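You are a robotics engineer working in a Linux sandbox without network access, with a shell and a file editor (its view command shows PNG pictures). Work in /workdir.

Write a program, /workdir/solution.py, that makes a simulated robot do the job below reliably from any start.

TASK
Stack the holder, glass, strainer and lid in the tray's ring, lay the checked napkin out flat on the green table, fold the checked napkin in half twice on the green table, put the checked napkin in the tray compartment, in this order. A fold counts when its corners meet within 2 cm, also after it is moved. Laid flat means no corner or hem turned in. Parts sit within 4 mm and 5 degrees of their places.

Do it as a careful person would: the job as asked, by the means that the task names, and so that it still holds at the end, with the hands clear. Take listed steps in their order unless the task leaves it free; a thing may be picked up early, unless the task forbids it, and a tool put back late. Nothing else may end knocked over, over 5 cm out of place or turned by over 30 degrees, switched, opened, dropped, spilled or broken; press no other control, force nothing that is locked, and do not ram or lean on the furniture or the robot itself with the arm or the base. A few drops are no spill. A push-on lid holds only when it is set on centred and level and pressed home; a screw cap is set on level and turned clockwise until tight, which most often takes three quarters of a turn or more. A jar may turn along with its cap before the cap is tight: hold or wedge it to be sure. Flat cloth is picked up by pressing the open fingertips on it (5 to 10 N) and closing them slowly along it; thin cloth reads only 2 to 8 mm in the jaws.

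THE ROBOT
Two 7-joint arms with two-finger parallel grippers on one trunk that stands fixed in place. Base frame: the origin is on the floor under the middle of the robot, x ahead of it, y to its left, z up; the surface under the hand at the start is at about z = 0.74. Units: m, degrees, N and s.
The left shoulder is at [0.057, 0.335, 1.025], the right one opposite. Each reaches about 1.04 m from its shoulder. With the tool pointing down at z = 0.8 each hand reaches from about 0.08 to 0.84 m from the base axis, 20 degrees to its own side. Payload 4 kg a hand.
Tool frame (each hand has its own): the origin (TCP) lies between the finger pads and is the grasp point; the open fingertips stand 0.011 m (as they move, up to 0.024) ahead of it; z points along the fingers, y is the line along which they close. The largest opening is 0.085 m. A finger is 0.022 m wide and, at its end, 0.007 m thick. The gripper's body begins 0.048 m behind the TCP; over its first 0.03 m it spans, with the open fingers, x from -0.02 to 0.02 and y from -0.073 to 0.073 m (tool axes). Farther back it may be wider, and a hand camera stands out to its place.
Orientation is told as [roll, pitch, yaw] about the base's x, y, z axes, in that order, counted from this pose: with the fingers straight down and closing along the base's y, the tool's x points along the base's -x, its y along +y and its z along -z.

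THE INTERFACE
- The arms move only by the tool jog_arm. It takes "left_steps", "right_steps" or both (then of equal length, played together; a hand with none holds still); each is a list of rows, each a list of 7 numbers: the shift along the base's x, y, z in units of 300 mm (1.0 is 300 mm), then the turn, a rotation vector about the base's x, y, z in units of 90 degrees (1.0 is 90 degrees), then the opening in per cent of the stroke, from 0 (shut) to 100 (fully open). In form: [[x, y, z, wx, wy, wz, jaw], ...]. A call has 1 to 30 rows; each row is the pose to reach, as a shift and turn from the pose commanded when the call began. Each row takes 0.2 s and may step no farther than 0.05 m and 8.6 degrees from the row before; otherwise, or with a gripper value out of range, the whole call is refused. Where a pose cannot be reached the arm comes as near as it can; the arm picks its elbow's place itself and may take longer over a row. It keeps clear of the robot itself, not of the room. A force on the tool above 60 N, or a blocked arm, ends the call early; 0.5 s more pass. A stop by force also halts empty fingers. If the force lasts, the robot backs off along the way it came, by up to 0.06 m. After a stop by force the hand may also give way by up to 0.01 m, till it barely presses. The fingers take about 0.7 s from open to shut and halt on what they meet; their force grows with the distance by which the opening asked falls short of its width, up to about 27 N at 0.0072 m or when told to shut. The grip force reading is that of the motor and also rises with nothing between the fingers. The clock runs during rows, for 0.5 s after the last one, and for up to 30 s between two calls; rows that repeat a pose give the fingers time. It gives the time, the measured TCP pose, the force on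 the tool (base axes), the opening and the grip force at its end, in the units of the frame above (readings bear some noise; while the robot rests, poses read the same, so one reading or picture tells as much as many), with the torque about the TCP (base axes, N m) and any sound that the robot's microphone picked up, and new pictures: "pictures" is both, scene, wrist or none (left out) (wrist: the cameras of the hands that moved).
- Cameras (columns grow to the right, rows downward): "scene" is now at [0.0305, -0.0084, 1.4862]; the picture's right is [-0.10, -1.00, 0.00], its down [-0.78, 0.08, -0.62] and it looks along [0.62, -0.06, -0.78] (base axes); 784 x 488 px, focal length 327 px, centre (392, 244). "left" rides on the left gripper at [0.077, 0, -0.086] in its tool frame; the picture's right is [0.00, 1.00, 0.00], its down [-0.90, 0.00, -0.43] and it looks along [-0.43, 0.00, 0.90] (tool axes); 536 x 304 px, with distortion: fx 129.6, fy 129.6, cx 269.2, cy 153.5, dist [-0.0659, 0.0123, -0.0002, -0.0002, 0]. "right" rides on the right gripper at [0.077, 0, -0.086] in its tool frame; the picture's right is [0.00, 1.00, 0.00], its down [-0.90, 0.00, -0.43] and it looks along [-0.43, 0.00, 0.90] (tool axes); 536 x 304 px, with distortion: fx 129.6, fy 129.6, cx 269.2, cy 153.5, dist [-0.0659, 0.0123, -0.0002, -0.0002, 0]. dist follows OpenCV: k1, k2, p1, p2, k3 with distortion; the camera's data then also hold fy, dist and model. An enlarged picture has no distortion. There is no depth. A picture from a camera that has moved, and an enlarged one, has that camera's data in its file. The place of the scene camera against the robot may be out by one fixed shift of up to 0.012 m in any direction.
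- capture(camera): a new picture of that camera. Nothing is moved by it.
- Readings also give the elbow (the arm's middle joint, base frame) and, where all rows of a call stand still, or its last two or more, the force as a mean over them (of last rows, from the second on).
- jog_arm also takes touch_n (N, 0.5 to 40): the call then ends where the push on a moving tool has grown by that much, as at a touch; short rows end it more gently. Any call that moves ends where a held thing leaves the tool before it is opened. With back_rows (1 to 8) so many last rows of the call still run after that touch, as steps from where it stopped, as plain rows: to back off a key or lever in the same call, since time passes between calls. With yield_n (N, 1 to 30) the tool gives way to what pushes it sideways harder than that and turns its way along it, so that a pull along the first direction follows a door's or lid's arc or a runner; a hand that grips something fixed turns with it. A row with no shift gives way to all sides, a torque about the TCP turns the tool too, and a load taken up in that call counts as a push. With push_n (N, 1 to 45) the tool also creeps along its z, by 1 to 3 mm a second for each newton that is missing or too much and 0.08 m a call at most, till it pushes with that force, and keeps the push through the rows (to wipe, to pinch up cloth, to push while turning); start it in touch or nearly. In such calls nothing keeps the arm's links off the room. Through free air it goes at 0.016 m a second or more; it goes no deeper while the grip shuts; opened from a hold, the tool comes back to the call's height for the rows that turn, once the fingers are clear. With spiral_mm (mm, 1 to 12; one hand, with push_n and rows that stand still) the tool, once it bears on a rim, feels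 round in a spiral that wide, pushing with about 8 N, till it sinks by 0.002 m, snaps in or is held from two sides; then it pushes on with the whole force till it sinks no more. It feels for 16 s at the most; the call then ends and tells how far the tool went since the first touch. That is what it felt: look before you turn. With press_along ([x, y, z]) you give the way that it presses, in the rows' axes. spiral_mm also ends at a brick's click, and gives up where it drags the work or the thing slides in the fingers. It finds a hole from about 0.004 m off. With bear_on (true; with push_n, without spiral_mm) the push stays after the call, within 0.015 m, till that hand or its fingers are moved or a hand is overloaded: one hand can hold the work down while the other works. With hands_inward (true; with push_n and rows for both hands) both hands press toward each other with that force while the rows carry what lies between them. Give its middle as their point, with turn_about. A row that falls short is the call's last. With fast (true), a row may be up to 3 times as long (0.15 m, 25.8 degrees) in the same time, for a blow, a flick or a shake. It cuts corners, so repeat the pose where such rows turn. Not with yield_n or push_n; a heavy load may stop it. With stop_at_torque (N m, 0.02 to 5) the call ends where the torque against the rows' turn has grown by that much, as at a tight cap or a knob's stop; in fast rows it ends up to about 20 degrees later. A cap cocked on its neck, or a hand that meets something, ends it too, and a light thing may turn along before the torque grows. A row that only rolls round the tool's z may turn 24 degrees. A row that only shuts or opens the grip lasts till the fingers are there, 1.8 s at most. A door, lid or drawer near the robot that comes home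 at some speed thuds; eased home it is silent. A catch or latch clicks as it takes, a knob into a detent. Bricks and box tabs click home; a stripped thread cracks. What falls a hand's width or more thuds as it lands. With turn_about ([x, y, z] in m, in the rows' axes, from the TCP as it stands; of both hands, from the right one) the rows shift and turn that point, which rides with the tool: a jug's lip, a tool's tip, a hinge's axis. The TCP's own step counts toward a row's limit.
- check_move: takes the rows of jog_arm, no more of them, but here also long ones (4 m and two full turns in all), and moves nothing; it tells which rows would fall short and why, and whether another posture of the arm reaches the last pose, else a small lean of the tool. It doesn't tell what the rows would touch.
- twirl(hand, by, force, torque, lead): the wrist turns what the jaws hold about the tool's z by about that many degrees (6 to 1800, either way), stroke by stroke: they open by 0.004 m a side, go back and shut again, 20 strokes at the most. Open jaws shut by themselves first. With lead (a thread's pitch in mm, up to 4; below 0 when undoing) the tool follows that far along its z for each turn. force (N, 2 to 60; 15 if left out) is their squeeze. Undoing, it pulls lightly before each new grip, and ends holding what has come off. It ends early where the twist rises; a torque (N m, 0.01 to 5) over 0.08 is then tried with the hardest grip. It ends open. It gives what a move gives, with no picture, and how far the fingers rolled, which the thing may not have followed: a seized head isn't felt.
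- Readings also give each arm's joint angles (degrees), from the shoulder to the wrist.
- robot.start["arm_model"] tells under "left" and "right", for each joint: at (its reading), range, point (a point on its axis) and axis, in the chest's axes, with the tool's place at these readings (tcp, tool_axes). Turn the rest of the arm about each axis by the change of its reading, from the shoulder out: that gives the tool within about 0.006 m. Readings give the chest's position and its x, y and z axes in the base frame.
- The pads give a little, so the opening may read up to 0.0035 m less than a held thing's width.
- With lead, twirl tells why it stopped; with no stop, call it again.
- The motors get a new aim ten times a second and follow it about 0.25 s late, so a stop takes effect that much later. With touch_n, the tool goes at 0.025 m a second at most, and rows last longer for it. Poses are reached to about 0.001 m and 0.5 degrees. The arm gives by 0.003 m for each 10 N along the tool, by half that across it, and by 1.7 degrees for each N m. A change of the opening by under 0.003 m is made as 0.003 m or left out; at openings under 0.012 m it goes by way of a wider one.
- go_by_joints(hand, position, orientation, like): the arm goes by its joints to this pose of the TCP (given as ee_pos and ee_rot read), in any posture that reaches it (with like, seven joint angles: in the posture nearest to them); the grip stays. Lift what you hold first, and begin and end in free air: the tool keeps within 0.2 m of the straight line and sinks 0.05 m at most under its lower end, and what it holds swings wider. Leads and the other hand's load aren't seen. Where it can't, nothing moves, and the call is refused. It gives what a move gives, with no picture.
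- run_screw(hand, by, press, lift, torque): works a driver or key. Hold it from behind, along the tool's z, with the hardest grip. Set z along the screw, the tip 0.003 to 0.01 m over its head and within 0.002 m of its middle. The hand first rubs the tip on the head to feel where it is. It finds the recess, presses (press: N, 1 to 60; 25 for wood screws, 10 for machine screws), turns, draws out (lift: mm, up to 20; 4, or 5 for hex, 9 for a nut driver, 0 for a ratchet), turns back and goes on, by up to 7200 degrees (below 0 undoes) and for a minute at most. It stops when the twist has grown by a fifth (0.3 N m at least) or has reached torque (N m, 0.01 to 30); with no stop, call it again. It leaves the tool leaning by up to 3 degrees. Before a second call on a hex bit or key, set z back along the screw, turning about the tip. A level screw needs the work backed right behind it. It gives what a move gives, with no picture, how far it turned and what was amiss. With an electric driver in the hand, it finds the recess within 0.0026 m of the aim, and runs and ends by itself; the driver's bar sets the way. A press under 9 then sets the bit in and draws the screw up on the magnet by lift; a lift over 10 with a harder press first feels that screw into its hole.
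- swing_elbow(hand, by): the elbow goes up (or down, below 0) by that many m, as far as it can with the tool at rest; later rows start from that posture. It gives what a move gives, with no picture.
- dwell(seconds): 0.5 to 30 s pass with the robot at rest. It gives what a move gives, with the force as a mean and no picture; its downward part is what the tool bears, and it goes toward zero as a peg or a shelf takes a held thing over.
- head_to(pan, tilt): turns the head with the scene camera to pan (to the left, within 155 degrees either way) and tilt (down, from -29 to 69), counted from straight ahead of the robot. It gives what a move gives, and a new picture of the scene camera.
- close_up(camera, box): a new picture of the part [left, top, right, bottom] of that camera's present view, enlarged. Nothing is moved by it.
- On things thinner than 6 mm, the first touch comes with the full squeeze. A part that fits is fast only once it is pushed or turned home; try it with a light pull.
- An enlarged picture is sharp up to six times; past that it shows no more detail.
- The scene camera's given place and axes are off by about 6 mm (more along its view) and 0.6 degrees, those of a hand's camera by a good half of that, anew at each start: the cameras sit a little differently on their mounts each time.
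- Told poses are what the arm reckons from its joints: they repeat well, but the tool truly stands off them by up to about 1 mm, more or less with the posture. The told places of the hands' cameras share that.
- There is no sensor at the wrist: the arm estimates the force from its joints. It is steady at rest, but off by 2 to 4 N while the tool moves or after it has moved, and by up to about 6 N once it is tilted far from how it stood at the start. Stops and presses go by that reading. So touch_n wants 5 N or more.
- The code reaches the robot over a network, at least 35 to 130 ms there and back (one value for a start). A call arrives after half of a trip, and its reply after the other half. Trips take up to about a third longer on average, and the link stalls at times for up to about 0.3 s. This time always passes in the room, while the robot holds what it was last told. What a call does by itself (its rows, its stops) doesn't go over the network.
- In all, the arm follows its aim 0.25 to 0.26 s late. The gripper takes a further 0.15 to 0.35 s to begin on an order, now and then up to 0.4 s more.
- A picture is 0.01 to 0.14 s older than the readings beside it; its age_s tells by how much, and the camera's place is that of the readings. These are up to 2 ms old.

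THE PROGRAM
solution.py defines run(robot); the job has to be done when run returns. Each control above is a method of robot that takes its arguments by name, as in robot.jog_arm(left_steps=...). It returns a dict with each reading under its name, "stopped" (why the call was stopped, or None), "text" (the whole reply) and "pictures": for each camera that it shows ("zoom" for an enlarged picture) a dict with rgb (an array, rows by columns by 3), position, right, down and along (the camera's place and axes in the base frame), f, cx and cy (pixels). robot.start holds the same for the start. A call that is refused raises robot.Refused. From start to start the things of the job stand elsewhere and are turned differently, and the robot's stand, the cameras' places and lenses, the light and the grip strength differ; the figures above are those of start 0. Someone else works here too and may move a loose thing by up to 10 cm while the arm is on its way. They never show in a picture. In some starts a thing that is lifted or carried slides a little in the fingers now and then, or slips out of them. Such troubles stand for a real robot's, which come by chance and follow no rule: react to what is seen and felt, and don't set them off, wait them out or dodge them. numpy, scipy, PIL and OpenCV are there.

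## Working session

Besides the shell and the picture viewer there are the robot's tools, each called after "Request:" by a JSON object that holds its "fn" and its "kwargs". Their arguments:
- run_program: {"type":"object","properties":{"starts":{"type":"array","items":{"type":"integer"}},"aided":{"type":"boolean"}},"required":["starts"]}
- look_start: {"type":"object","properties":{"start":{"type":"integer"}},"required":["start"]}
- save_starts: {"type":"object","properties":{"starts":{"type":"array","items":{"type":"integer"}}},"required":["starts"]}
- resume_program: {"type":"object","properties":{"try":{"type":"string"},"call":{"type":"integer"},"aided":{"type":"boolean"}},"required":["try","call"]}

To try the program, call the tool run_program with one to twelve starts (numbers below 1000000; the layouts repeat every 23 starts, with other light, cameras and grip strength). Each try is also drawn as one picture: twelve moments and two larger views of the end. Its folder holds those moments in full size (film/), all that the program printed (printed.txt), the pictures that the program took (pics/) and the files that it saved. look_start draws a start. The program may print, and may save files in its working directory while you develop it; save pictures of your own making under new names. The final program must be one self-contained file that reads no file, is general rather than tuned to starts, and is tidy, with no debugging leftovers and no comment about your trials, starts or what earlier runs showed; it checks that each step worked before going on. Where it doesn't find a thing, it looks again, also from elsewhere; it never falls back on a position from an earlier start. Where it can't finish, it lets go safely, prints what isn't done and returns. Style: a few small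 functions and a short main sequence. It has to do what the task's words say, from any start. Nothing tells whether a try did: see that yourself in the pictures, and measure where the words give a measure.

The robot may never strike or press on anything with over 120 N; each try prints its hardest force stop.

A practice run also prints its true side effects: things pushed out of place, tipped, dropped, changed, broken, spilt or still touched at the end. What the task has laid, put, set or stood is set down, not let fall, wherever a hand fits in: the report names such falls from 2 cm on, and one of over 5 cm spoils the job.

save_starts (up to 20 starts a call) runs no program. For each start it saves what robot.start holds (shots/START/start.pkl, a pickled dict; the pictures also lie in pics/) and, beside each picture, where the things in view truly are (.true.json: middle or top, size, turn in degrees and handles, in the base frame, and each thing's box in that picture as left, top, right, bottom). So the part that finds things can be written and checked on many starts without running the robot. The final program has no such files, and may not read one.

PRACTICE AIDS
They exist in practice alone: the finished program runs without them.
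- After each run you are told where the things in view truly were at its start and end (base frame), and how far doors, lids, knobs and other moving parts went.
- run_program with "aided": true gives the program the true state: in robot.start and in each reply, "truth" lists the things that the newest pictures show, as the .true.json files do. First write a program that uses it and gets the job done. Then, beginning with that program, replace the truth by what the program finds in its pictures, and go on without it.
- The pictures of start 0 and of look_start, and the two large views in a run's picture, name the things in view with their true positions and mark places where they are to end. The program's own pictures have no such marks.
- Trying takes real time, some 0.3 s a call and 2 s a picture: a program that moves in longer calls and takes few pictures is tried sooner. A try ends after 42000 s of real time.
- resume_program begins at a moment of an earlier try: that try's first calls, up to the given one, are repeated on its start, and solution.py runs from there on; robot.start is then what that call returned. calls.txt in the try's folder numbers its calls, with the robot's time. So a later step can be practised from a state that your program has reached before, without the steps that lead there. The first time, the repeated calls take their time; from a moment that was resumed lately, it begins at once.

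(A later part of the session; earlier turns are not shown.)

```bash
cd /workdir/src; cat fold.py; cat main.py
```

```text
# ---------------------------------------------------------------- handling the napkin

HOVER = 0.92
NEAR, FAR = (0, 1), (3, 2)
COMPARTMENT, COMPARTMENT_SIZE = np.array([-0.052, 0, 0]), np.array([0.22, 0.216, 1])
ONE_LAYER = ((42, 42, 34, 26, 26), (18, 0))
TWO_LAYERS = ((50, 50, 42, 34, 26, 26), (18, 0))
PACKET = ((50, 50, 42, 34, 26, 26), (18, 9, 0))


def touching(point, axes, jaw, height):
    """The pose that has the fingertips' lowest edge at this height over point."""
    edge = fingertips(jaw / 100 * STROKE) * axes[:, 2] - 0.011 * np.clip(axes[2, 0] / 0.04, -1, 1) * axes[:, 0]
    edge -= 0.007 * np.clip(axes[2, 1] / 0.1, -1, 1) * axes[:, 1]
    return level(point) + UP * height - edge, axes, jaw


def abreast(points, pitches):
    """Holds (point, axes) for two hands that stand side by side and close across the line between them."""
    way = points[1] - points[0]
    return {h: (p, within_reach(h, p + 0.045 * UP, tool(heading(way) - 180, pitch), -leftward(way)))
            for h, p, pitch in zip(HANDS, points, pitches)}


class Folder:
    """Spreads, folds and puts away the napkin with both hands."""

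    def __init__(self, arms, eyes, tray):
        self.arms, self.eyes, self.tray = arms, eyes, tray
        self.park = parked(tray)
        self.stand_back()
        self.front = table_front(eyes.look("scene"), tray)
        self.left = min(on_tray(tray, TRAY_SIZE * [i, j, 0] / 2)[1] for i in (-1, 1) for j in (-1, 1))
        self.middle = np.array([self.front + 0.21, self.left - 0.21, CLOTH])
        self.napkin = self.marks = self.pitches = None

    def tips(self, hand):
        position, axes = self.arms.pose(hand)
        return position + TIP * axes[:, 2]

    def stand_back(self):
        """Takes both hands up and out of the scene camera's way."""
        arms = self.arms
        arms.go({h: [aloft(h, self.tips(h), arms.pose(h)[1], HOVER)] for h in HANDS if self.tips(h)[2] < HOVER - 0.01})
        if not all(arms.arrived(h, *self.park[h]) for h in HANDS):
            arms.travel(self.park)

    def look(self):
        """Finds the napkin; if need be in a wider view, and with the hands farther aside."""
        for aside in (0, 0.14):
            self.park = {h: (p + [0, side * aside, 0], axes) for side, (h, (p, axes)) in zip((1, -1), self.park.items())}
            self.stand_back()
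            for half in (0.22, 0.34, 0.5):
                self.napkin = spot_napkin(self.eyes.look("scene", self.middle, half), self.middle[2])
                if self.napkin:
                    return self.napkin
        raise Trouble("the napkin is not to be seen")

    def hover(self, holds, jaw, height):
        """Brings the fingertips to this height over the holds."""
        if max(norm(level(self.tips(h) - point)) for h, (point, _) in holds.items()) > 0.08:
            self.arms.travel({h: aloft(h, *hold, HOVER) for h, hold in holds.items()}, jaw=jaw)
        self.arms.go({h: [touching(*hold, jaw, height)] for h, hold in holds.items()})

    def press_on(self, holds, jaw, force):
        """Sets the fingertips on the cloth; gives the options that keep them pressed there, or None if it was moved."""
        self.hover(holds, jaw, 0.785)
        if not self.napkin.still_in(self.eyes.look("scene", self.napkin.centre, 0.22)):
            return None
        offset = max(0.0, *(self.arms.state[h + "_force"][2] for h in holds))
        self.arms.go({h: [touching(*hold, jaw, TABLE + 0.004)] for h, hold in holds.items()}, step=0.021)
        return dict(push_n=force + offset, press_along=[0, 0, -1])

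    def drag(self, pair, depth, goal):
        """Presses shut fingertips on the cloth this deep inside two corners and slides them to goal(corners, k)."""
        for _ in range(3):
            corners = self.look().corners
            starts, ends = [inset(corners, k, depth) for k in pair], [goal(corners, k) for k in pair]
            yaw = np.clip(heading(starts[1] - starts[0]), -115, -65) - 180
            close = min(norm(starts[1] - starts[0]), norm(ends[1] - ends[0])) < 0.22
            holds = {}
            for h, a, b, pitch in zip(HANDS, starts, ends, (18, -12) if close else (6, -6)):
                farthest = max(a, b, key=lambda p: norm(p - SHOULDER[h]))
                holds[h] = a, within_reach(h, farthest + 0.04 * UP, tool(yaw, pitch))
            pressing = self.press_on(holds, 0, 6)
            if pressing:
                self.arms.go({h: [()] * 3 for h in HANDS}, **pressing)
                self.arms.go({h: [(self.arms.pose(h)[0] + level(b - a),)] for h, a, b in zip(HANDS, starts, ends)},
                             step=0.015, **pressing)
                return

    def lay_flat(self):
        """Pulls the corners out into a square beside the tray. A push inward first rolls out what is tucked under."""
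        deep, wide = SIDE + 0.015, SIDE + 0.004
        square = np.array([[0, 0, 0], [0, -wide, 0], [deep, -wide, 0], [deep, 0, 0]]) + [self.front + 0.025, self.left - 0.038, CLOTH]
        self.drag(NEAR, 0.02, lambda corners, k: inset(square, k, 0.02))
        for pair in (FAR, NEAR, FAR, NEAR, FAR):
            self.drag(pair, 0.045, lambda corners, k: inset(corners, k, 0.07))
            self.drag(pair, 0.02, lambda corners, k: inset(square, k, 0.02))
            if self.look().flat():
                self.marks = self.napkin.middle_mark(1), self.napkin.middle_mark(0)
                return
        raise Trouble("the napkin does not lie flat")

    def pinch(self, points, pitches, stages, least, toward=np.zeros(3)):
        """Gathers a ridge of cloth in each hand; tells whether both are thick enough. The hands can follow one finger."""
        arms, holds = self.arms, abreast(points, pitches)
        self.pitches = pitches
        pressing = self.press_on(holds, stages[0][0], 8)
        if not pressing:
            return False
        for stage in stages:
            paths = {h: [] for h in HANDS}
            for h, (_, axes) in holds.items():
                tip = arms.pose(h)[0] + axes[:, 2] * fingertips(arms.jaw[h] / 100 * STROKE)
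                for k, jaw in enumerate(stage):
                    # A row without a shift would wait for the fingers.
                    nudge = 0.001 * level(axes[:, 0]) * (k % 2 == 0 and jaw > 0)
                    follow = toward * (arms.jaw[h] - jaw) / 200 * STROKE
                    paths[h].append((tip + nudge + follow - axes[:, 2] * fingertips(jaw / 100 * STROKE), axes, jaw))
            arms.go(paths, **pressing)
        if min(arms.width(h) for h in HANDS) > least:
            return True
        self.let_go(np.zeros(3))
        return False

    def swing(self, stations, pull=0.0):
        """Carries the held edge through stations of (middle, height, heading, left roll, right roll)."""
        half = (norm(level(self.tips("right") - self.tips("left"))) + pull) / 2
        while stations:
            paths = {h: [] for h in HANDS}
            for middle, height, way, *rolls in stations:
                for h, side, pitch, roll in zip(HANDS, (-1, 1), self.pitches, rolls):
                    axes = turn(towards(way), roll) @ tool(way - 180, pitch)
                    paths[h].append(aloft(h, middle + side * half * towards(way), axes, TABLE + height))
            if not self.arms.go(paths, step=0.035):
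                return
            here = self.held_edge()[0]
            stations = stations[np.argmin([norm(level(middle) + UP * (TABLE + height) - here) for middle, height, *_ in stations]) + 1:]
        raise Trouble("the hands cannot carry the napkin all the way")

    def held_edge(self):
        left, right = self.tips("left"), self.tips("right")
        return (left + right) / 2, heading(right - left)

    def let_go(self, ahead):
        """Opens the fingers, keeping the one over the cloth where it is, and draws them off."""
        steps = [(ahead * jaw / 200 * STROKE + 0.001 * k * UP, jaw) for k, jaw in enumerate((15, 30, 30, 30), 1)]
        steps.append((0.022 * ahead + 0.04 * UP, 30))
        self.arms.go({h: [(self.arms.pose(h)[0] + shift, None, jaw) for shift, jaw in steps] for h in HANDS})

    def sight(self, ends, mark, pitches, jaw):
        """Measures both ends of a fold line with the hands' cameras; None if the cloth does not end there."""
        way = unit(ends[1] - ends[0])
        self.hover(abreast([end - 0.035 * way for end in ends], pitches), jaw, 0.81)
        found = []
        for hand, end, inward in zip(HANDS, ends, (way, -way)):
            view = self.eyes.look(hand, end + 0.015 * inward, 0.05)
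            found.append(cloth_edge(view, end + leftward(way) * way_to_mark(view, end, leftward(way), inward, mark), inward))
        return None if any(end is None for end in found) else found

    def take_across(self, ends, mark, insets, pitches, stages, least):
        """Pinches both ends of a fold line and lifts them until the two halves hang; tells whether that worked."""
        ends = self.sight(ends, mark, pitches, stages[0][0])
        if ends is None:
            return False
        way = unit(ends[1] - ends[0])
        if not self.pinch((ends[0] + insets[0] * way, ends[1] - insets[1] * way), pitches, stages, least):
            return False
        middle, way = self.held_edge()
        self.swing([(middle, height, way, 0, 0) for height in (0.03, 0.175)], pull=0.003)
        return True

    def check_size(self, share, what):
        if abs(self.look().share / share - 1) > 0.12:
            raise Trouble(f"{what} has not come out even")

    def fold_once(self):
        """Lifts the middle line and lays the hanging halves down with the crease towards the tray.

        The half that comes to lie below is left a little longer, so that the next pinch takes both layers.
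        """
        for _ in range(3):
            mark = self.marks[0] - 0.0015 / CHECK
            left, right = self.napkin.halfway(3, -mark), self.napkin.halfway(1, mark)
            if self.take_across(self.napkin.span(left, unit(right - left)), mark, (0.009, 0.018), (12, 15), ONE_LAYER, 0.0008):
                break
            self.lay_flat()
        else:
            raise Trouble("the fingers do not get hold of the napkin")
        middle, way = self.held_edge()
        end, ahead = np.array([self.front + 0.03 + SIDE / 2, min(self.left - 0.09, -0.13), TABLE]), towards(90)
        self.swing([((middle + end - 0.19 * ahead) / 2, 0.175, way / 2, -20, -5),
                    (end - 0.19 * ahead, 0.175, 0, -35, -10), (end - 0.155 * ahead, 0.14, 0, -35, -12),
                    (end - 0.08 * ahead, 0.08, 0, -30, -20), (end, 0.012, 0, -25, -25)])
        self.let_go(ahead)
        self.check_size(1 / 2, "the first fold")

    def fold_again(self):
        """Lifts the middle of the folded strip and lays its halves down with the crease towards the robot."""
        for _ in range(3):
            napkin, mark = self.napkin, self.marks[1]
            ends = napkin.span(napkin.halfway(1, mark), -leftward(unit(napkin.corners[3] - napkin.corners[0])))
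            if self.take_across(ends, mark, (-0.002, 0.0035), (14, -12), TWO_LAYERS, 0.0024):
                break
            self.look()
        else:
            raise Trouble("the fingers do not get hold of both layers of the napkin")
        end, ahead = np.array([max(0.485, self.front + 0.08), self.held_edge()[0][1], TABLE]), towards(180)
        self.swing([(end - back * ahead, height, -90, roll, roll)
                    for back, height, roll in ((0.19, 0.175, 0), (0.155, 0.14, 5), (0.08, 0.08, 15), (0, 0.014, 25))])
        self.let_go(ahead)
        self.check_size(1 / 4, "the second fold")

    def put_away(self):
        """Scoops up the last crease and lays the hanging napkin into the compartment."""
        for _ in range(3):
            way = unit(self.napkin.corners[1] - self.napkin.corners[0])
            inward = leftward(way)
            left, right = self.napkin.span(self.napkin.span(self.napkin.centre, inward)[0] + 0.03 * inward, way)
            if self.pinch((left + 0.012 * way - 0.025 * inward, right - 0.008 * way - 0.025 * inward), (16, -10), PACKET, 0.0024, inward):
                break
            self.look()
        else:
            raise Trouble("the fingers do not get hold of the folded napkin")
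        middle, way = self.held_edge()
        end, ahead = on_tray(self.tray, COMPARTMENT - [0.06, 0, 0]), -towards(self.tray[2])
        self.swing([(middle, 0.03, way, 0, 0), (middle + 0.08 * inward, 0.2, way, 0, 0)])
        self.swing([(end - back * ahead, height, self.tray[2] - 90, roll, roll) for back, height, roll in
                    ((0.12, 0.2, 0), (0.155, 0.18, 0), (0.14, 0.14, 5), (0.075, 0.085, 12), (0, 0.02, 20))])
        self.let_go(ahead)
        self.middle = on_tray(self.tray, COMPARTMENT + 0.012 * UP)
        self.park["left"] = self.middle + [-0.05, 0.3, 0.22], tool(-255)
        corners = (self.look().corners - self.middle) @ turn(UP, self.tray[2])
        if (np.abs(corners) > COMPARTMENT_SIZE / 2).any() or abs(4 * self.napkin.share - 1) > 0.2:
            raise Trouble("the napkin does not lie folded in the compartment")


# ---------------------------------------------------------------- the job

def let_go_safely(arms):
    """Sets down whatever the hands hold and lifts them clear."""
    holding = [h for h in HANDS if arms.jaw[h] < 1 and arms.width(h) > 0.0008]
    with suppress(Slipped):
        arms.go({h: [(level(arms.pose(h)[0]) + UP * (TABLE + 0.03),)] for h in holding}, step=0.005, touch_n=6)
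    arms.go({h: [(None, None, min(100, 100 * (arms.width(h) + 0.02) / STROKE))] for h in holding})
    arms.go({h: [(arms.pose(h)[0] + UP * max(0, 0.96 - arms.pose(h)[0][2]),)] for h in HANDS})


def steps(arms, eyes):
    """Does the job, pausing after each of its steps."""
    stacker = Stacker(arms, eyes, survey(arms, eyes))
    yield stacker.build()
    folder = Folder(arms, eyes, stacker.tray)
    yield folder.lay_flat()
    yield folder.fold_once()
    yield folder.fold_again()
    yield folder.put_away()
    yield stacker.check()


def run(robot):
    arms = Arms(robot)
    left_to_do = ["the stack", "laying the napkin flat", "the first fold", "the second fold", "putting the napkin away",
                  "the last check of the stack"]
    try:
        for _ in steps(arms, Eyes(robot, arms)):
            left_to_do.pop(0)
        print("The job is done.")
    except (Trouble, robot.Refused) as trouble:
        print(f"Stopped: {trouble}. Not done: {', '.join(left_to_do)}.")
        let_go_safely(arms)
```

```bash
cd /workdir/src; cat xv.py; cat x9.py; cat xc.py; cat dbg.py
```

```text
def variant():
    import glob
    done=''.join(open(p).read() for p in glob.glob('/workdir/runs/0[3-9]*/printed.txt')+glob.glob('/workdir/runs/1*/printed.txt'))
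    for k,v in V.items():
        if f'VARIANT {k} ' not in done: print('VARIANT',k,v); return v
    raise Trouble('no variant left')
def rel(tag):
    c,_=corners(); d=lambda a,b:np.round((c[a]-c[b])*1000).astype(int).tolist()
    print(f'>> {tag}: c3-c0 {d(3,0)} c2-c1 {d(2,1)} c1-c0 {d(1,0)} c2-c0 {d(2,0)} max {round(max(norm(a-b) for a in c for b in c)*1000)}')
def fold1(f,bias=(0.0015,0.0015),insets=(0.009,0.018),pitches=(12,15),pull=0.003,rolls=(-25,-25),stages=ONE_LAYER,low=0.012,tail=0):
    mark=f.marks[0]; left,right=f.napkin.halfway(3,-mark),f.napkin.halfway(1,mark)
    ends=f.sight(f.napkin.span(left,unit(right-left)),mark,pitches,stages[0][0]); way=unit(ends[1]-ends[0]); far=leftward(way)
    ok=f.pinch((ends[0]+insets[0]*way-bias[0]*far,ends[1]-insets[1]*way-bias[1]*far),pitches,stages,0.0008)
    middle,way=f.held_edge(); f.swing([(middle,h,way,0,0) for h in (0.03,0.175)],pull=pull); rel('hang1')
    middle,way=f.held_edge(); end,ahead=np.array([f.front+0.03+SIDE/2,min(f.left-0.09,-0.13),TABLE]),towards(90); e=end-tail*ahead
    f.swing([((middle+e-0.19*ahead)/2,0.175,way/2,-20,-5),(e-0.19*ahead,0.175,0,-35,-10),(e-0.155*ahead,0.14,0,-35,-12),(e-0.08*ahead,0.08,0,-30,-20),(e,low,0,*rolls)]+[(end,low,0,*rolls)]*(tail>0))
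    peek(f,'laid'); rel('laid1')
    f.let_go(ahead); f.look(); rel('FOLD1')
def stagger(f):
    n,mark=f.napkin,f.marks[1]; f.sight(n.span(n.halfway(1,mark),-leftward(unit(n.corners[3]-n.corners[0]))),mark,(14,-12),50)
def fold2(f,insets=(-0.002,0.0035),pitches=(14,-12),stages=TWO_LAYERS,bias=(0,0),pull=0.003,roll=25,regrip=False):
    n,mark=f.napkin,f.marks[1]; ends=f.sight(n.span(n.halfway(1,mark),-leftward(unit(n.corners[3]-n.corners[0]))),mark,pitches,stages[0][0]); way=unit(ends[1]-ends[0]); far=leftward(way)
    f.pinch((ends[0]+insets[0]*way+bias[0]*far,ends[1]-insets[1]*way+bias[1]*far),pitches,stages,0.0008); rel('pinched2')
    middle,way=f.held_edge(); f.swing([(middle,h,way,0,0) for h in (0.03,0.175)],pull=pull); rel('hang2')
    end,ahead=np.array([max(0.485,f.front+0.08),f.held_edge()[0][1],TABLE]),towards(180)
    f.swing([(end-back*ahead,h,-90,r,r) for back,h,r in ((0.19,0.175,0),(0.155,0.14,5),(0.08,0.08,15),(0,0.014,roll))])
    f.let_go(ahead); f.look(); rel('FOLD2')
def at(f,tag):
    f.eyes.look('scene',f.held_edge()[0]-0.03*UP,0.3); c,_=corners(); m=f.tips('right')
    LOG['notes'].append(dict(tag=tag,n=len(LOG['pics'])))
    print(now(),tag,'rel right tip',np.round((c-m)*1000).astype(int).tolist(),'max',round(max(norm(a-b) for a in c for b in c)*1000),'w',[(f.arms.width(h),f.arms.state[h+'_gripper_force'],f.arms.state[h+'_force'][1]) for h in HANDS])
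def scoop(f,insets=(0.012,0.008),pitches=(16,-10),stages=PACKET,back=0.025):
    way=unit(f.napkin.corners[1]-f.napkin.corners[0]); inward=leftward(way)
    left,right=f.napkin.span(f.napkin.span(f.napkin.centre,inward)[0]+0.03*inward,way)
    f.pinch((left+insets[0]*way-back*inward,right-insets[1]*way-back*inward),pitches,stages,0.0008,inward); rel('scooped')
def carry(f,stops=True,pull=0.0,st=((0.12,0.2,0),(0.155,0.18,0),(0.14,0.14,5),(0.075,0.085,12),(0,0.02,20))):
    middle,way=f.held_edge(); inward=towards(way+90)
    end,ahead=on_tray(f.tray,COMPARTMENT-[0.06,0,0]),-towards(f.tray[2])
    Folder.swing(f,[(middle,0.03,way,0,0),(middle+0.08*inward,0.2,way,0,0)],pull); at(f,'hang')
    S=[(end-b*ahead,h,f.tray[2]-90,r,r) for b,h,r in st]
    for part in ([S[:2],S[2:3],S[3:]] if stops else [S]): Folder.swing(f,part); at(f,'st')
    f.let_go(ahead); at(f,'released')
    f.middle=on_tray(f.tray,COMPARTMENT+0.012*UP); f.park['left']=f.middle+[-0.05,0.3,0.22],tool(-255); f.look(); rel('END')
def pinch1(f,holds,stages,toward=np.zeros(3)):
    arms=f.arms; jaw=stages[0][0]
    f.hover(holds,jaw,0.79); offset=max(0.0,*(arms.state[h+'_force'][2] for h in holds))
    arms.go({h:[touching(*hold,jaw,TABLE+0.008)] for h,hold in holds.items()},step=0.021); pressing=dict(push_n=8+offset,press_along=[0,0,-1])
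    for stage in stages:
        paths={h:[] for h in holds}
        for h,(_,axes) in holds.items():
            tip=arms.pose(h)[0]+axes[:,2]*fingertips(arms.jaw[h]/100*STROKE)
            for k,jaw in enumerate(stage):
                nudge=0.001*level(axes[:,0])*(k%2==0 and jaw>0); follow=toward*(arms.jaw[h]-jaw)/200*STROKE
                paths[h].append((tip+nudge+follow-axes[:,2]*fingertips(jaw/100*STROKE),axes,jaw))
        arms.go(paths,**pressing)
def slide(f,inside=0.024,high=0.06,pitch=8,roll=20,jaw=50,along=0.0):
    A=f.arms; Y=towards(90); X=towards(0); n=f.napkin; edge=n.span(n.centre+(along-0.005)*X,Y)[1]
    axes=tool(-180,pitch); p=edge+(jaw/200*STROKE-inside)*Y; print('edge',edge)
    pinch1(f,{'left':(p,axes)},((jaw,jaw,42,34,26,26),(18,9,0)),-Y); show(A,'left','scooped'); peek(f,'scooped'); rel('scooped')
    f.eyes.look('left',A.pose('left')[0],0.1)
    s=f.tips('left'); end=on_tray(f.tray,COMPARTMENT+[along,0.08-inside+0.012,0]); rim=np.array([end[0],f.left,0]); R=lambda r:turn(X,-r)@axes
    A.go({'left':[aloft('left',s+0.003*Y,R(0),TABLE+0.015),aloft('left',s+0.03*Y,R(roll*0.4),TABLE+0.04),aloft('left',rim-0.03*Y,R(roll),TABLE+high)]},step=0.025); peek(f,'at rim'); rel('at rim')
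    A.go({'left':[aloft('left',rim+0.05*Y,R(roll),TABLE+high)]},step=0.025); f.middle=on_tray(f.tray,COMPARTMENT); peek(f,'on rim'); rel('on rim')
    A.go({'left':[aloft('left',end-0.04*Y,R(roll),TABLE+0.035),aloft('left',end,R(roll),TABLE+0.018)]},step=0.025); peek(f,'in'); rel('in')
    steps=[(Y*j/200*STROKE+0.002*k*UP,j) for k,j in enumerate((15,30,30,30),1)]+[(0.018*Y+0.045*UP,30)]
    A.go({'left':[(A.pose('left')[0]+d,None,j) for d,j in steps]})
    f.middle=on_tray(f.tray,COMPARTMENT+0.012*UP); f.park['left']=f.middle+[-0.05,0.3,0.22],tool(-255); f.look(); rel('END')
def sheet(run,t0,cols=3,size=(560,350),crop=5): pass
def fold2t(f,insets=(-0.002,0.0035),pitches=(14,-12),stages=TWO_LAYERS,bias=(0,0),pull=0.003,roll=-25,low=0.014):
    n,mark=f.napkin,f.marks[1]; ends=f.sight(n.span(n.halfway(1,mark),-leftward(unit(n.corners[3]-n.corners[0]))),mark,pitches,stages[0][0]); way=unit(ends[1]-ends[0]); far=leftward(way)
    f.pinch((ends[0]+insets[0]*way+bias[0]*far,ends[1]-insets[1]*way+bias[1]*far),pitches,stages,0.0008); rel('pinched2')
    middle,way=f.held_edge(); f.swing([(middle,h,way,0,0) for h in (0.03,0.175)],pull=pull); rel('hang2')
    lay2(f,roll,low)
def lay2(f,roll=-25,low=0.014):
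    middle,way=f.held_edge(); end,ahead=np.array([on_tray(f.tray,COMPARTMENT)[0],min(f.left-0.09,-0.13),TABLE]),towards(90)
    f.swing([((middle+end-0.19*ahead)/2,0.175,way/2,-20,-5),(end-0.19*ahead,0.175,0,-35,-10),(end-0.155*ahead,0.14,0,-35,-12),(end-0.08*ahead,0.08,0,-30,-20),(end,low,0,roll,roll)])
    peek(f,'laid'); rel('laid2'); f.let_go(ahead); f.look(); rel('FOLD2')
import builtins
def print(*a,**k):
    t=' '.join(map(str,a))
    if G.get('quiet') and (' true [' in t or t.startswith(('front','      along'))) and not t.startswith('>>'): return
    builtins.print(t)
G['quiet']=True
def lay2(f,roll=-25,low=0.014):
    o=G.get('lay',{}); rl=o.get('rolls',((-20,-5),(-35,-10),(-35,-12),(-30,-20),(-25,-25))); ob=o.get('oblique',0); yaw=o.get('yaw',0)
    middle,way=f.held_edge(); end,ahead=np.array([on_tray(f.tray,COMPARTMENT)[0],o.get('y',min(f.left-0.09,-0.13)),TABLE]),towards(90+ob)
    st=[((middle+end-0.19*ahead)/2,0.175,way/2),(end-0.19*ahead,0.175,yaw),(end-0.155*ahead,0.14,yaw),(end-0.08*ahead,0.08,yaw/2),(end,low,0)]
    st=[(*s,*r) for s,r in zip(st,rl)]
    if o.get('stop'): f.swing(st[:2]); f.arms.wait(0.5); peek(f,'turned'); rel('turned'); st=st[2:]
    f.swing(st); peek(f,'laid'); rel('laid2'); f.let_go(towards(90)); f.look(); rel('FOLD2')
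def lay2(f,roll=-25,low=0.014):
    o=G.get('lay',{}); rl=o.get('rolls',((-35,-10),(-35,-12),(-30,-20),(-25,-25))); ob=o.get('oblique',0); yaw=o.get('yaw',0)
    middle,way=f.held_edge(); end,ahead=np.array([on_tray(f.tray,COMPARTMENT)[0],o.get('y',min(f.left-0.09,-0.13)),TABLE]),towards(90+ob)
    st=[(end-0.19*ahead,0.175,yaw),(end-0.155*ahead,0.14,yaw),(end-0.08*ahead,0.08,yaw/2),(end,low,0)]
    st=[(*s,*r) for s,r in zip(st,rl)]; n=o.get('n',13)
    arc=[(middle+t*(st[0][0]-middle),0.175,way+t*(yaw-way),t*rl[0][0],t*rl[0][1]) for t in np.arange(1,n+1)/n]
    f.swing(arc); f.arms.wait(0.5); peek(f,'turned'); rel('turned'); print([(f.arms.width(h),f.arms.state[h+'_force']) for h in HANDS])
    f.swing(st[1:]); peek(f,'laid'); rel('laid2'); f.let_go(towards(90)); f.look(); rel('FOLD2')
V={'h1':(dict(),dict()),'h2':(dict(oblique=9,rolls=((-35,-10),(-38,-15),(-40,-28),(-40,-36))),dict(pitches=(14,-7),stages=((66,66,58,50,42,42),(34,26,26),(18,0))))}
def dev(robot):
    G['lay'],k=variant(); f=folder(robot,'035'); fold2t(f,bias=(-0.0015,-0.001),insets=(0.003,0.0035),**k)
def dev(robot):
    arms=Arms(robot); eyes=Eyes(robot,arms); st=Stacker(arms,eyes,survey(arms,eyes)); st.find_ring(); st.rise()
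    f=Folder(arms,eyes,st.tray); f.lay_flat(); f.fold_once(); f.fold_again(); f.put_away()


import pickle, time, traceback
def truth(r): return {t['name']:t for t in r.get('truth',[])}
def show(a,h,tag=''):
    l=a.state; print(f"{l['time_s']} {tag} {h} p={l[h+'_ee_pos']} r={l[h+'_ee_rot']} F={l[h+'_force']} w={l[h+'_gripper_width']} g={l[h+'_gripper_force']}")
def pack(pic):
    d={k:v for k,v in pic.items() if k!='rgb'}; d['png']=cv2.imencode('.png',pic['rgb'])[1]; return d
np.set_printoptions(precision=4,suppress=True,linewidth=170)
NAMES={'holder':'glass holder','glass':'tea glass','strainer':'tea strainer','lid':'strainer lid','ring':'tea tray'}
LOG={'pics':[],'notes':[]}; TRUTH={}; G={}
def now(): return G['arms'].state['time_s']
def spy(robot):
    orig=robot.close_up
    class R:
        def __getattr__(s,k): return getattr(robot,k)
        def close_up(s,**kw):
            r=orig(**kw); d=pack(r['pictures']['zoom']); d.update(cam=kw['camera'],box=kw['box'],truth=truth(r),t=now()); LOG['pics'].append(d); TRUTH.update(truth(r)); return r
        def jog_arm(s,**kw):
            r=robot.jog_arm(**kw)
            if r['stopped'] and 'touch_n' not in kw: print(r['time_s'],'  STOP',r['stopped'][:160])
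            for x in r['text'].split('\n'):
                if 'reach' in x or 'sound' in x.lower() or 'left the' in x: print(r['time_s'],'  !',x[:160])
            return r
        def go_by_joints(s,**kw): print(now(),'  BY JOINTS',kw['hand']); return robot.go_by_joints(**kw)
    TRUTH.update(truth(robot.start)); LOG['truth0']=dict(TRUTH); LOG['start']={k:pack(v) for k,v in robot.start['pictures'].items()}
    return R()
def hook(owner,name,after=None,before=None):
    get,put=(owner.__getitem__,owner.__setitem__) if isinstance(owner,dict) else (lambda k:getattr(owner,k),lambda k,v:setattr(owner,k,v))
    f=get(name)
    def g(*a,**k):
        if before: before(*a,**k)
        r=f(*a,**k)
        if after:
            try: after(r,*a,**k)
            except Exception: traceback.print_exc()
        return r
    put(name,g)
def note(tag,part,ref=None):
    t=TRUTH.get(NAMES[part.shape.name])
    LOG['notes'].append(dict(tag=tag,name=part.shape.name,n=len(LOG['pics']),foot=part.foot,axis=part.axis,truth=t,pose=G['arms'].pose('left'),ref=ref))
    print(f"{now()} {tag} {part.shape.name} mid {part.middle} tilt {angle(part.axis,UP):.1f} sc {part.score:.2f}",'' if part.handle is None else 'h %.0f'%heading(part.handle),'' if ref is None else f'off {np.round((part.foot-ref)*1000,1)}','| true',t and (t.get('centre'),t.get('tilt'),t.get('yaw')))
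def dump():
    LOG.update(fix=G['eyes'].fix,green=G['eyes'].green)
    if 'f' in G: LOG.update(tray=G['f'].tray,marks=G['f'].marks)
    pickle.dump(LOG,open('log.pkl','wb'))
def corners():
    t=TRUTH.get('checked napkin')
    if not t: return None,''
    c=np.array(t['own_corners']); return c,f"true {c.tolist()} sides {np.round(norm(c-np.roll(c,-1,0))*1000)} diag {np.round(norm(c[:2]-c[2:])*1000)} top {t['top_z']} open {t['lies_open']}"
def seen(n,f):
    c,txt=corners(); LOG['notes'].append(dict(tag='look',name='napkin',n=len(LOG['pics']),corners=n.corners,truth=TRUTH.get('checked napkin')))
    e='' if c is None or n.share<0.53 else np.round([(q-c[norm(c-q).argmin()])[:2]*1000 for q in n.corners]).astype(int).tolist()
    print(f"{now()} look {txt}\n      seen {np.round(n.corners[:,:2],3).tolist() if c is None or n.share<0.53 else ''} share {n.share:.3f} err {e} checks {[round(float(np.ptp(n.ruler(k)[1])),2) for k in range(4)]} sharp {[round(float(n.sharpness(k))*1000,1) for k in range(4)]}")
def peek(f,tag):
    f.eyes.look('scene',f.middle+[0,0.05,0.04],0.25); c,txt=corners()
    LOG['notes'].append(dict(tag=tag,name='napkin',n=len(LOG['pics']),corners=None,truth=TRUTH.get('checked napkin'))); print(now(),tag,txt); return c
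def pinched(r,f,points,*a,**k):
    A=f.arms; way=unit(points[1]-points[0])
    print(now(),'pinch',r,[(A.width(h),A.state[h+'_gripper_force'],A.state[h+'_force'][2]) for h in HANDS],'drift',[round(float((f.tips(h)-p)@leftward(way))*1000,1) for h,p in zip(HANDS,points)])
    for h in HANDS: f.eyes.robot.close_up(camera=h,box=[200,130,340,230])
    c=peek(f,'pinched')
    if c is not None: print('      along',[(np.round((c-f.tips(h))@leftward(way)*1000)).tolist() for h in HANDS])
def sighted(r,f,ends,mark,*a):
    print(now(),'sight',mark,'shift',None if r is None else [np.round((a-b)[:2]*1000,1).tolist() for a,b in zip(r,ends)],'ends',None if r is None else np.round(r,4)[:,:2].tolist())
    if r is not None and norm(r[0]-r[1])<0.2:
        v=G['view']; w=unit(r[0]-r[1]); hem=f.marks[0]-5.34
        s=[way_to_mark(v,r[1]+0.045*w,w,sg*leftward(w),hem+0.045/CHECK) for sg in (1,-1)]; print('      stagger',np.round(np.array(s)*1000,1))
def swung(r,f,stations,**k):
    if k.get('pull'): peek(f,'hang')
def watch(arms,tray):
    st=Sighting(Shape('s',[(34,0),(34,132)],[(1,1)],(1,1),[(0,1)]*3),on_tray(tray,RING_PLACE),UP); rows=arms.rows
    def spied(paths,step,swing):
        r=rows(paths,step,swing)
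        for h in r:
            g=min(st.gap(hand_points(p,a,j/100*STROKE)) for p,a,j in r[h])
            if g<0.028: print(f'{now()}   NEAR stack {h} {g:.3f}')
        return r
    arms.rows=spied
def hooks():
    g=globals()
    hook(Arms,'__init__',lambda r,a,*_:G.update(arms=a)); hook(Eyes,'__init__',lambda r,e,*_:G.update(eyes=e))
    hook(Eyes,'look',lambda r,*a:G.update(view=r))
    hook(g,'survey',lambda r,a,e:print(now(),'tray',r,{k:np.round(v*1000,1).tolist() for k,v in e.fix.items()},(TRUTH.get('tea tray') or {}).get('centre')))
    hook(g,'measure',lambda r,p,*a:note('measure',r,p.foot)); hook(g,'spot',lambda r,*a:note('spot',r))
    hook(Stacker,'pick',lambda r,s,sh:show(s.arms,'left','picked' if r else 'MISSED'))
    hook(Stacker,'lower',lambda r,s,p:show(s.arms,'left','lowered' if r else 'NOT HOME'))
    hook(Stacker,'seated',lambda r,s,sh:print(now(),'seated',sh.name,r,'real',round(time.time()-G['t0'])))
    hook(Folder,'__init__',lambda r,f,a,e,t:(G.update(f=f),watch(a,t),print('front',f.front,'left',f.left)))
    hook(Folder,'look',seen); hook(Folder,'pinch',pinched); hook(Folder,'sight',sighted); hook(Folder,'swing',swung)
    hook(Folder,'press_on',lambda r,*a:r or print(now(),'MOVED'))
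    for k in ('lay_flat','fold_once','fold_again','put_away'): hook(Folder,k,lambda r,f,k=k:print(now(),'==',k,'done; real',round(time.time()-G['t0'])))
def resume(robot,run):
    import glob
    o=pickle.load(open(glob.glob(f'/workdir/runs/{run}*/log.pkl')[0],'rb'))
    st=dict(robot.dwell(seconds=0.5)); st['pictures']={c:robot.capture(camera=c)['pictures'][c] for c in CAMERAS}
    robot.start=st; arms=Arms(robot); eyes=Eyes(robot,arms); eyes.fix=o['fix']; eyes.green=o['green']
    return arms,eyes,o
job=run
def run(robot):
    G['t0']=time.time(); robot=spy(robot); hooks()
    try: dev(robot)
    except Trouble as e: print('TROUBLE',e)
    finally: dump(); print('real',time.time()-G['t0'])
def dev(robot): job(robot)
def folder(robot,run,look=True):
    arms,eyes,o=resume(robot,run); sb=Folder.stand_back; Folder.stand_back=lambda s:None
    tf=table_front; globals()['table_front']=lambda v,t:round((t[0]-0.205)/0.025)*0.025-0.002
    f=Folder(arms,eyes,o['tray']); Folder.stand_back=sb; f.marks=o['marks']
    if look: f.look()
    return f
```

```bash
cd /workdir/src; cat napkin.py; cat see.py | sed -n 1,280p
```

```text
# ---------------------------------------------------------------- seeing the napkin

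SIDE = 0.314
CHECK = 0.0291
CLOTH = TABLE + 0.001


class Napkin:
    """The napkin's outline, with its corners in the order near left, near right, far right, far left.

    Places on the cloth are counted in checks, with whole numbers on the red stripes.
    """

    def __init__(self, view, outline):
        self.view, self.outline = view, outline
        self.share = cv2.contourArea(np.float32(outline[:, :2])) / SIDE ** 2
        hull = outline[cv2.convexHull(np.float32(outline[:, :2]), returnPoints=False)[:, 0]]
        quads = [widest_quad(hull, start) for start in range(0, 90, 15)]
        corners = max(quads, key=lambda quad: cv2.contourArea(np.float32(quad[:, :2])))
        self.centre = corners.mean(0)
        diagonals = np.array([towards(135 + 90 * k) for k in range(4)])
        self.corners = max((np.roll(corners, k, 0) for k in range(4)),
                           key=lambda c: (unit(c - self.centre) * diagonals).sum() - 8 * max(0, 0.24 - norm(c[1] - c[2])))

    def span(self, point, way):
        """Where the line through point along way enters and leaves the cloth."""
        near = self.outline[np.abs((self.outline - point) @ leftward(way)) < 0.012]
        along = (near - point) @ way
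        middle = (along.min() + along.max()) / 2
        return point + way * np.median(along[along < middle]), point + way * np.median(along[along >= middle])

    def ruler(self, k):
        """Points along the side from corner k, and the count of checks at each."""
        a, b = self.corners[k], self.corners[(k + 1) % 4]
        way, t = unit(b - a), np.arange(0, norm(b - a), 0.001)
        points = a + t[:, None] * way
        red = stripes(self.view, points, leftward(way))
        wave = (red - red.mean()) * np.exp(-2j * np.pi * t / CHECK) * np.clip(np.minimum(t, t[-1] - t) / 0.008, 0, 1)
        return points, t / CHECK + np.unwrap(np.angle(gaussian_filter1d(wave, 20, mode="constant"))) / (2 * np.pi)

    def middle_mark(self, k):
        """Where between two stripes the middle of this side and of the opposite one falls."""
        marks = [sign * self.ruler(side)[1][[0, -1]].mean() for sign, side in ((1, k), (-1, (k + 2) % 4))]
        return np.angle(np.exp(2j * np.pi * np.array(marks)).sum()) / (2 * np.pi)

    def halfway(self, k, mark):
        """The point near the middle of the side from corner k where the checks show this mark."""
        points, checks = self.ruler(k)
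        return points[np.abs(checks - mark - np.round(checks[[0, -1]].mean() - mark)).argmin()]

    def sharpness(self, k):
        """How far corner k stands out from the hems beside it; a corner that is turned in is blunt."""
        near = self.outline[np.abs(norm(self.outline - self.corners[k]) - 0.014) < 0.002] - self.corners[k]
        inward = unit(inset(self.corners, k, 1) - self.corners[k])
        sides = [near[near @ leftward(inward) * sign > 0] @ inward for sign in (1, -1)]
        return np.mean([side.mean() if len(side) else 0 for side in sides])

    def flat(self):
        """Whether the whole area, all the checks along each hem and four sharp corners show."""
        return self.share > 0.955 and all(np.ptp(self.ruler(k)[1]) > 10.4 and self.sharpness(k) > 0.008 for k in range(4))

    def still_in(self, view):
        """Whether a newer view shows no table where the cloth was."""
        inside = self.outline + 0.007 * unit(self.centre - self.outline)
        return np.mean(redness(view.sample(view.project(inside))) < 0.1) < 0.07


def inset(corners, k, depth):
    return corners[k] + depth * (unit(corners[(k + 1) % 4] - corners[k]) + unit(corners[k - 1] - corners[k]))


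def widest_quad(hull, start):
    """Four points of the hull, anticlockwise, that enclose as much as any near them."""
    quad = np.array([hull[(hull @ towards(start + 90 * k)).argmax()] for k in range(4)])
    for k in list(range(4)) * 3:
        quad[k] = hull[(hull @ leftward(quad[k - 1] - quad[(k + 1) % 4])).argmax()]
    return quad


def spot_napkin(view, z=CLOTH):
    """The patch of red checks, if all of it is in view."""
    red = redness(view.image)
    cloth = cv2.morphologyEx(np.uint8((red > 0.17) & (blueness(view.image) > -0.14)), cv2.MORPH_OPEN, np.ones((5, 5)))
    checks = np.uint8((red > 0.75) & (cloth > 0))
    count, labels = cv2.connectedComponents(cloth)
    votes = np.bincount(labels[checks > 0], minlength=count)
    if votes.max() < 150:
        return None
    patch = np.uint8(labels == votes.argmax())
    pixels = max(cv2.findContours(patch, cv2.RETR_EXTERNAL, cv2.CHAIN_APPROX_NONE)[0], key=len)[:, 0]
    outline = view.onto(pixels, z)
    unchecked = cv2.distanceTransform(1 - checks, cv2.DIST_L2, 3)[patch > 0].max() / view.scale(outline[0])
    if pixels.min() < 2 or (pixels.max(0) > np.array(patch.shape[::-1]) - 3).any() or unchecked > 0.05:
        return None
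    return Napkin(view, outline)


def stripes(view, points, aside):
    """How red the cloth is beside each point, over the width of one check."""
    band = points[:, None] + np.arange(0.01, 0.01 + CHECK, 0.002)[:, None] * aside
    return np.nan_to_num(redness(view.sample(view.project(band)))).mean(1)


def way_to_mark(view, point, way, aside, mark):
    """How far it is along way from point to the nearest place where the checks show this mark."""
    t = np.arange(-1, 1, 0.02)
    wave = stripes(view, point + CHECK * t[:, None] * way, aside) * (1 + np.cos(np.pi * t))
    return CHECK * np.angle((wave * np.exp(2j * np.pi * (t + mark))).sum()) / (2 * np.pi)


def cloth_edge(view, point, inward):
    """Where the cloth begins on the line through point; None if that is not near."""
    t = np.arange(-0.016, 0.0161, 0.0005)
    band = point + t[:, None, None] * inward + np.linspace(-0.018, 0.018, 13)[:, None] * leftward(inward)
    covered = (redness(view.sample(view.project(band))) > 0.17).mean(1)
    if covered[:4].mean() > 0.2 or covered[-4:].mean() < 0.8:
        return None
    return point + inward * (t[-1] - 0.0005 * covered.sum())


def table_front(view, tray):
    """The x of the table's near edge to the right of the tray."""
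    grid = plan_grid(0.002, TABLE, (0.15, tray[1] - 0.5), (tray[0], tray[1] - 0.15))
    green = np.abs(redness(view.sample(view.project(grid)))) < 0.12
    solid = cv2.erode(np.uint8(green), np.ones((9, 1)), anchor=(0, 0)).mean(1) > 0.3
    return grid[solid.argmax(), 0, 0]


# ---------------------------------------------------------------- cameras

CAMERAS = ("scene", *HANDS)


class View:
    """A picture with its camera. Colours are scaled so that the table reads (1, 1, 1)."""

    def __init__(self, picture, green, fix=np.zeros(6)):
        image = cv2.GaussianBlur((picture["rgb"].astype(np.float32) + 3) / np.float32(green), (0, 0), 0.7)
        table = image[(np.abs(redness(image)) < 0.07) & (np.abs(blueness(image)) < 0.07)]
        self.image = image / (np.median(table[:, 1]) if len(table) > 500 else np.float32(1))
        self.told = np.array(picture["position"]), np.array([picture[k] for k in ("right", "down", "along")]).T
        self.f, self.middle = picture["f"], np.array([picture["cx"], picture["cy"]])
        self.correct(fix)

    def correct(self, fix):
        """Applies the error of the camera's mount: a shift and a turn in its own axes."""
        position, axes = self.told
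        self.fix = fix
        self.position = position + axes @ fix[:3]
        self.axes = axes @ Rotation.from_rotvec(fix[3:]).as_matrix()

    def scale(self, point):
        """Pixels to a metre at this point."""
        return self.f / norm(point - self.position)

    def project(self, points):
        q = (points - self.position) @ self.axes
        return self.middle + self.f * q[..., :2] / np.maximum(q[..., 2:], 1e-3)

    def onto(self, pixels, z):
        q = (pixels - self.middle) / self.f
        rays = q @ self.axes[:, :2].T + self.axes[:, 2]
        return self.position + rays * (z - self.position[2]) / rays[..., 2:]

    def sample(self, pixels, image=None):
        """Colours at these pixels; NaN outside the picture."""
        image = self.image if image is None else image
        flat = np.float32(pixels).reshape(-1, 2)
        grid = np.resize(flat, (len(flat) // 1024 + 1, 1024, 2))
        values = cv2.remap(image, grid, None, cv2.INTER_LINEAR, borderValue=(np.nan,) * 4)
        return values.reshape(-1, *image.shape[2:])[:len(flat)].reshape(pixels.shape[:-1] + image.shape[2:])

    def across(self, points, tangents):
        """Pixels of points on a line, and the line's normals in the picture."""
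        pixels = self.project(points)
        along = unit(self.project(points + 1e-4 * tangents) - pixels)
        return pixels, np.stack([-along[..., 1], along[..., 0]], -1)


class Eyes:
    """Takes enlarged pictures with the scene camera and the hands' cameras."""

    def __init__(self, robot, arms):
        self.robot, self.arms = robot, arms
        self.raw = dict(robot.start["pictures"])
        self.poses = {h: arms.pose(h) for h in HANDS}
        self.green = dict.fromkeys(CAMERAS)
        self.fix = dict.fromkeys(CAMERAS, np.zeros(6))

    def picture(self, camera, point=None, half=None):
        """The whole view, or the part that shows half (m) to every side of point."""
        raw = self.raw[camera]
        size = np.array(raw["rgb"].shape[1::-1])
        middle, span = size / 2, size / 2
        if point is not None:
            if camera in HANDS:
                (p0, axes0), (p, axes) = self.poses[camera], self.arms.pose(camera)
                point = p0 + axes0 @ axes.T @ (point - p)
            view = View(raw, (1, 1, 1), self.fix[camera])
            span = span * min(1, half * view.f / max(0.05, (point - view.position) @ view.axes[:, 2]) / span[1])
            middle = np.clip(view.project(point), span, size - span)
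        box = [int(round(v)) for v in (*(middle - span), *(middle + span))]
        return self.robot.close_up(camera=camera, box=box)["pictures"]["zoom"]

    def look(self, camera, point=None, half=None):
        picture = self.picture(camera, point, half)
        if self.green[camera] is None:
            self.green[camera] = table_green(picture if point is None else self.picture(camera))
        return View(picture, self.green[camera], self.fix[camera])

    def both(self, point, half=0.075):
        return [self.look("scene", point, half + 0.025), self.look("left", point, half)]

    def calibrate(self, hand):
        """Measures how a hand's camera sits on its mount; tells whether that worked."""
        position, axes = self.arms.pose(hand)
        fix = fit_fingers(View(self.picture(hand, position, 0.036), (128, 128, 128)), position, axes)
        if fix is not None:
            self.fix[hand] = fix
        return fix is not None

    def shift_scene(self, shift):
        """Corrects the scene camera's place by a shift in the base frame."""
        self.fix["scene"] = self.fix["scene"] + np.append(shift @ View(self.raw["scene"], (1, 1, 1)).axes, np.zeros(3))

    def turn_head(self, pan, tilt):
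        self.arms.state = self.robot.head_to(pan=pan, tilt=tilt)
        self.raw["scene"] = self.arms.state["pictures"]["scene"]


def redness(colour):
    return np.log(colour[..., 0] / colour[..., 1])


def blueness(colour):
    return np.log(colour[..., 2] / colour[..., 1])


def table_green(picture):
    """The commonest colour at table height in front of the robot."""
    view = View(picture, (1, 1, 1))
    colours = view.sample(view.project(plan_grid(0.01)), picture["rgb"] + np.float32(3)).reshape(-1, 3)
    colours = colours[(colours[:, 1] > 45) & (redness(colours) < 0.05) & (blueness(colours) < -0.05)]
    if len(colours) < 300:
        raise Trouble("the green table is not in view")
    return np.median(colours, 0)


def plan_grid(cell, z=TABLE, low=(0.25, -0.8), high=(1.05, 0.8)):
    x, y = np.meshgrid(np.arange(low[0], high[0], cell), np.arange(low[1], high[1], cell), indexing="ij")
    return np.stack([x, y, np.full_like(x, z)], -1)


def peak(profiles, offsets):
    """Where each profile is highest, between its samples, and how high."""
    profiles = np.nan_to_num(profiles)
    best = profiles[:, 1:-1].argmax(1) + 1
    a, b, c = (profiles[np.arange(len(best)), best + k] for k in (-1, 0, 1))
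    shift = np.clip(0.5 * (a - c) / np.minimum(a - 2 * b + c, -1e-9), -1, 1)
    return offsets[best] + shift * (offsets[1] - offsets[0]), b


PAD_EDGES = np.array([[(9.5, 47, 10.2), (9.5, 43.5, 10.2)], [(5, 42.6, 11.5), (-5, 42.6, 11.5)],
                      [(-11, 42.6, 2), (-11, 42.6, -20)], [(11, 44.1, -20), (11, 44.1, 2)]]) / 1000


def fit_fingers(view, position, axes):
    """The error of a hand camera's mount, by the edges of the wide open fingers; None if they are not clear."""
    lines = position + np.concatenate([PAD_EDGES, PAD_EDGES[:, ::-1] * [1, -1, 1]]) @ axes.T
    points = np.linspace(lines[:, 0], lines[:, 1], 8, axis=1).reshape(-1, 3)
    normals = view.across(points, np.repeat(unit(lines[:, 1] - lines[:, 0]), 8, 0))[1]
    shifts = np.mgrid[-9:9:0.5, -9:9:0.5, -18:18].reshape(3, -1).T / 1000
    pixels, light = view.project(points - (shifts @ view.axes.T)[:, None]), np.log(view.image).mean(2)
    contrast = np.nan_to_num(view.sample(pixels + 2.5 * normals, light) - view.sample(pixels - 2.5 * normals, light))
    fix = np.append(shifts[np.clip(contrast, -0.5, 0.5).mean(1).argmax()], np.zeros(3))

    def misfit(fix):
        view.correct(fix)
        errors = ((view.project(points) - found) * normals).sum(1) * (strength > 0.01)
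        return np.append(errors, fix / [0.002, 0.002, 0.004, 0.005, 0.005, 0.005])

    offsets = np.arange(-3.5, 3.6, 0.5)
    for _ in range(3):
        view.correct(fix)
        pixels = view.project(points)
        colours = view.sample(pixels[:, None] + normals[:, None] * offsets[:, None])
        offset, strength = peak(norm(np.gradient(colours, axis=1)), offsets)
        found = pixels + normals * offset[:, None]
        fix = least_squares(misfit, fix, loss="soft_l1", x_scale=0.003).x
    return fix if np.mean((np.abs(misfit(fix)[:-6]) < 0.6) & (strength > 0.01)) > 0.6 else None


# ---------------------------------------------------------------- the tray

TRAY_SIZE = np.array([0.336, 0.236, 0.02])


def spot_tray(view):
    """Rough (x, y, yaw) of a wooden rectangle with green all round it."""
    cell = 0.005
    grid = plan_grid(cell, TABLE + 0.01)
    red = np.nan_to_num(redness(view.sample(view.project(grid))), nan=0.3)
    wood, green = np.float32(np.abs(red - 0.52) < 0.15), np.float32(np.abs(red) < 0.15)
    offsets = plan_grid(cell, 0, (-0.25, -0.25), (0.251, 0.251))
    best = 0, None
    for yaw in range(-90, 90, 3):
        out = (np.abs(offsets @ turn(UP, yaw)) - TRAY_SIZE / 2)[..., :2].max(-1)
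        inside, around = np.float32((out < -0.005) & (out > -0.05)), np.float32((out > 0.008) & (out < 0.025))
        score = cv2.filter2D(wood, -1, inside / inside.sum()) * cv2.filter2D(green, -1, around / around.sum())
        if score.max() > best[0]:
            best = score.max(), np.array([*grid.reshape(-1, 3)[score.argmax(), :2], yaw])
    return best[1] if best[0] > 0.45 else None


def tray_outline(tray, view):
    """Points on the tray's outline as seen from this camera, in the tray's frame, with their outward directions."""
    eye = (view.position - [tray[0], tray[1], TABLE]) @ turn(UP, tray[2])
    points, outward = [], []
    for out in np.array([[1.0, 0, 0], [0, 1, 0], [-1, 0, 0], [0, -1, 0]]):
        side = np.cross(UP, out)
        reach, half = abs(out @ TRAY_SIZE) / 2, abs(side @ TRAY_SIZE) / 2 - 0.015
        height = 0 if eye @ out > reach else TRAY_SIZE[2]
        points += [out * reach + side * t + UP * height for t in np.linspace(-half, half, 40)]
        outward += [out] * 40
    return np.array(points), np.array(outward)


def on_tray(tray, points):
    return points @ turn(UP, tray[2]).T + [tray[0], tray[1], TABLE]


def tray_edges(tray, view, reach):
    """Finds the step from wood to green within reach of the expected outline."""
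    points, outward = tray_outline(tray, view)
    pixels, normals = view.across(on_tray(tray, points), leftward(outward) @ turn(UP, tray[2]).T)
    span = max(4.0, reach * view.scale(on_tray(tray, np.zeros(3))))
    offsets = np.arange(-span, span, 0.5)
    colour = view.sample(pixels[:, None] + normals[:, None] * offsets[:, None])
    beyond = view.sample(pixels[:, None] + normals[:, None] * (offsets[:, None] + 4))
    fall = -np.gradient(colour[..., 0] - colour[..., 1], axis=1) * (np.abs(redness(beyond)) < 0.17)
    offset, strength = peak(fall, offsets)
    good = strength > 0.02
    return points[good], (pixels + normals * offset[:, None])[good], normals[good]


def fit_tray(view, known=None):
    """The tray's (x, y, yaw) and the error of the camera's mount; None if the tray is not clear.

    With a known tray the mount is fitted to the tray's outline, otherwise the tray itself.
    """
    guess = spot_tray(view)
    if guess is None:
        return None
    start = np.append(guess if known is None else known, view.fix)
    slack = np.array([0.05, 0.05, 10, 0, 0, 0, 0, 0, 0] if known is None else [0, 0, 0, 0.008, 0.008, 0.016, 0.008, 0.008, 0.008])
    guess[2] = start[2] + wrap(2 * (guess[2] - start[2])) / 2

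    def misfit(change):
        x = start + slack * change
        view.correct(x[3:])
        return np.append(((view.project(on_tray(x, points)) - pixels) * normals).sum(1), change)

    change = np.zeros(9)
    for reach in (0.018, 0.006, 0.003, 0.003):
        points, pixels, normals = tray_edges(guess, view, reach)
        if len(points) < 50:
            return None
        change = least_squares(misfit, change, loss="soft_l1").x
        errors, guess = np.abs(misfit(change)), start + slack * change
    return (guess[:3], guess[3:]) if np.median(errors) < 1.0 and np.abs(change).max() < 4 else None


def parked(tray):
    """Where the hands wait, out of the scene camera's way to the right of the tray."""
    return {"left": (np.array([tray[0] - 0.1, max(0.1, tray[1]), 0.96]), tool(-255)),
            "right": (np.array([tray[0] - 0.085, tray[1] - 0.54, 0.96]), tool(-255))}


def measure_tray(arms, eyes):
    """Calibrates the hands' cameras, measures the tray with one of them and calibrates the scene camera by it."""
    rough = spot_tray(eyes.look("scene"))
    if rough is None:
        return None
    middle = on_tray(rough, np.zeros(3))
    scene = eyes.look("scene", middle, 0.22)
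    yaw = -90 if arms.state["left_joint angles"][6] < 0 else -270
    arms.travel({**parked(rough), "left": aloft("left", middle + 0.03 * towards(yaw), tool(yaw), 0.93)}, jaw=100)
    close = all(eyes.calibrate(hand) for hand in HANDS) and fit_tray(eyes.look("left", middle, 0.2))
    both = close and fit_tray(scene, close[0])
    if not both:
        return None
    tray, eyes.fix["scene"] = both
    return tray


def survey(arms, eyes):
    """Gives the tray's (x, y, yaw), looking again with the hands aside and the head turned if need be."""
    for pan in (0, 25, -25, 0):
        tray = measure_tray(arms, eyes)
        if tray is not None:
            return tray
        arms.travel({"left": (np.array([0.42, 0.55, 1.0]), tool(-90 if pan else -270)),
                     "right": (np.array([0.42, -0.55, 1.0]), tool(-255))})
        eyes.turn_head(pan, 50)
    raise Trouble("the tray is not to be seen")
```

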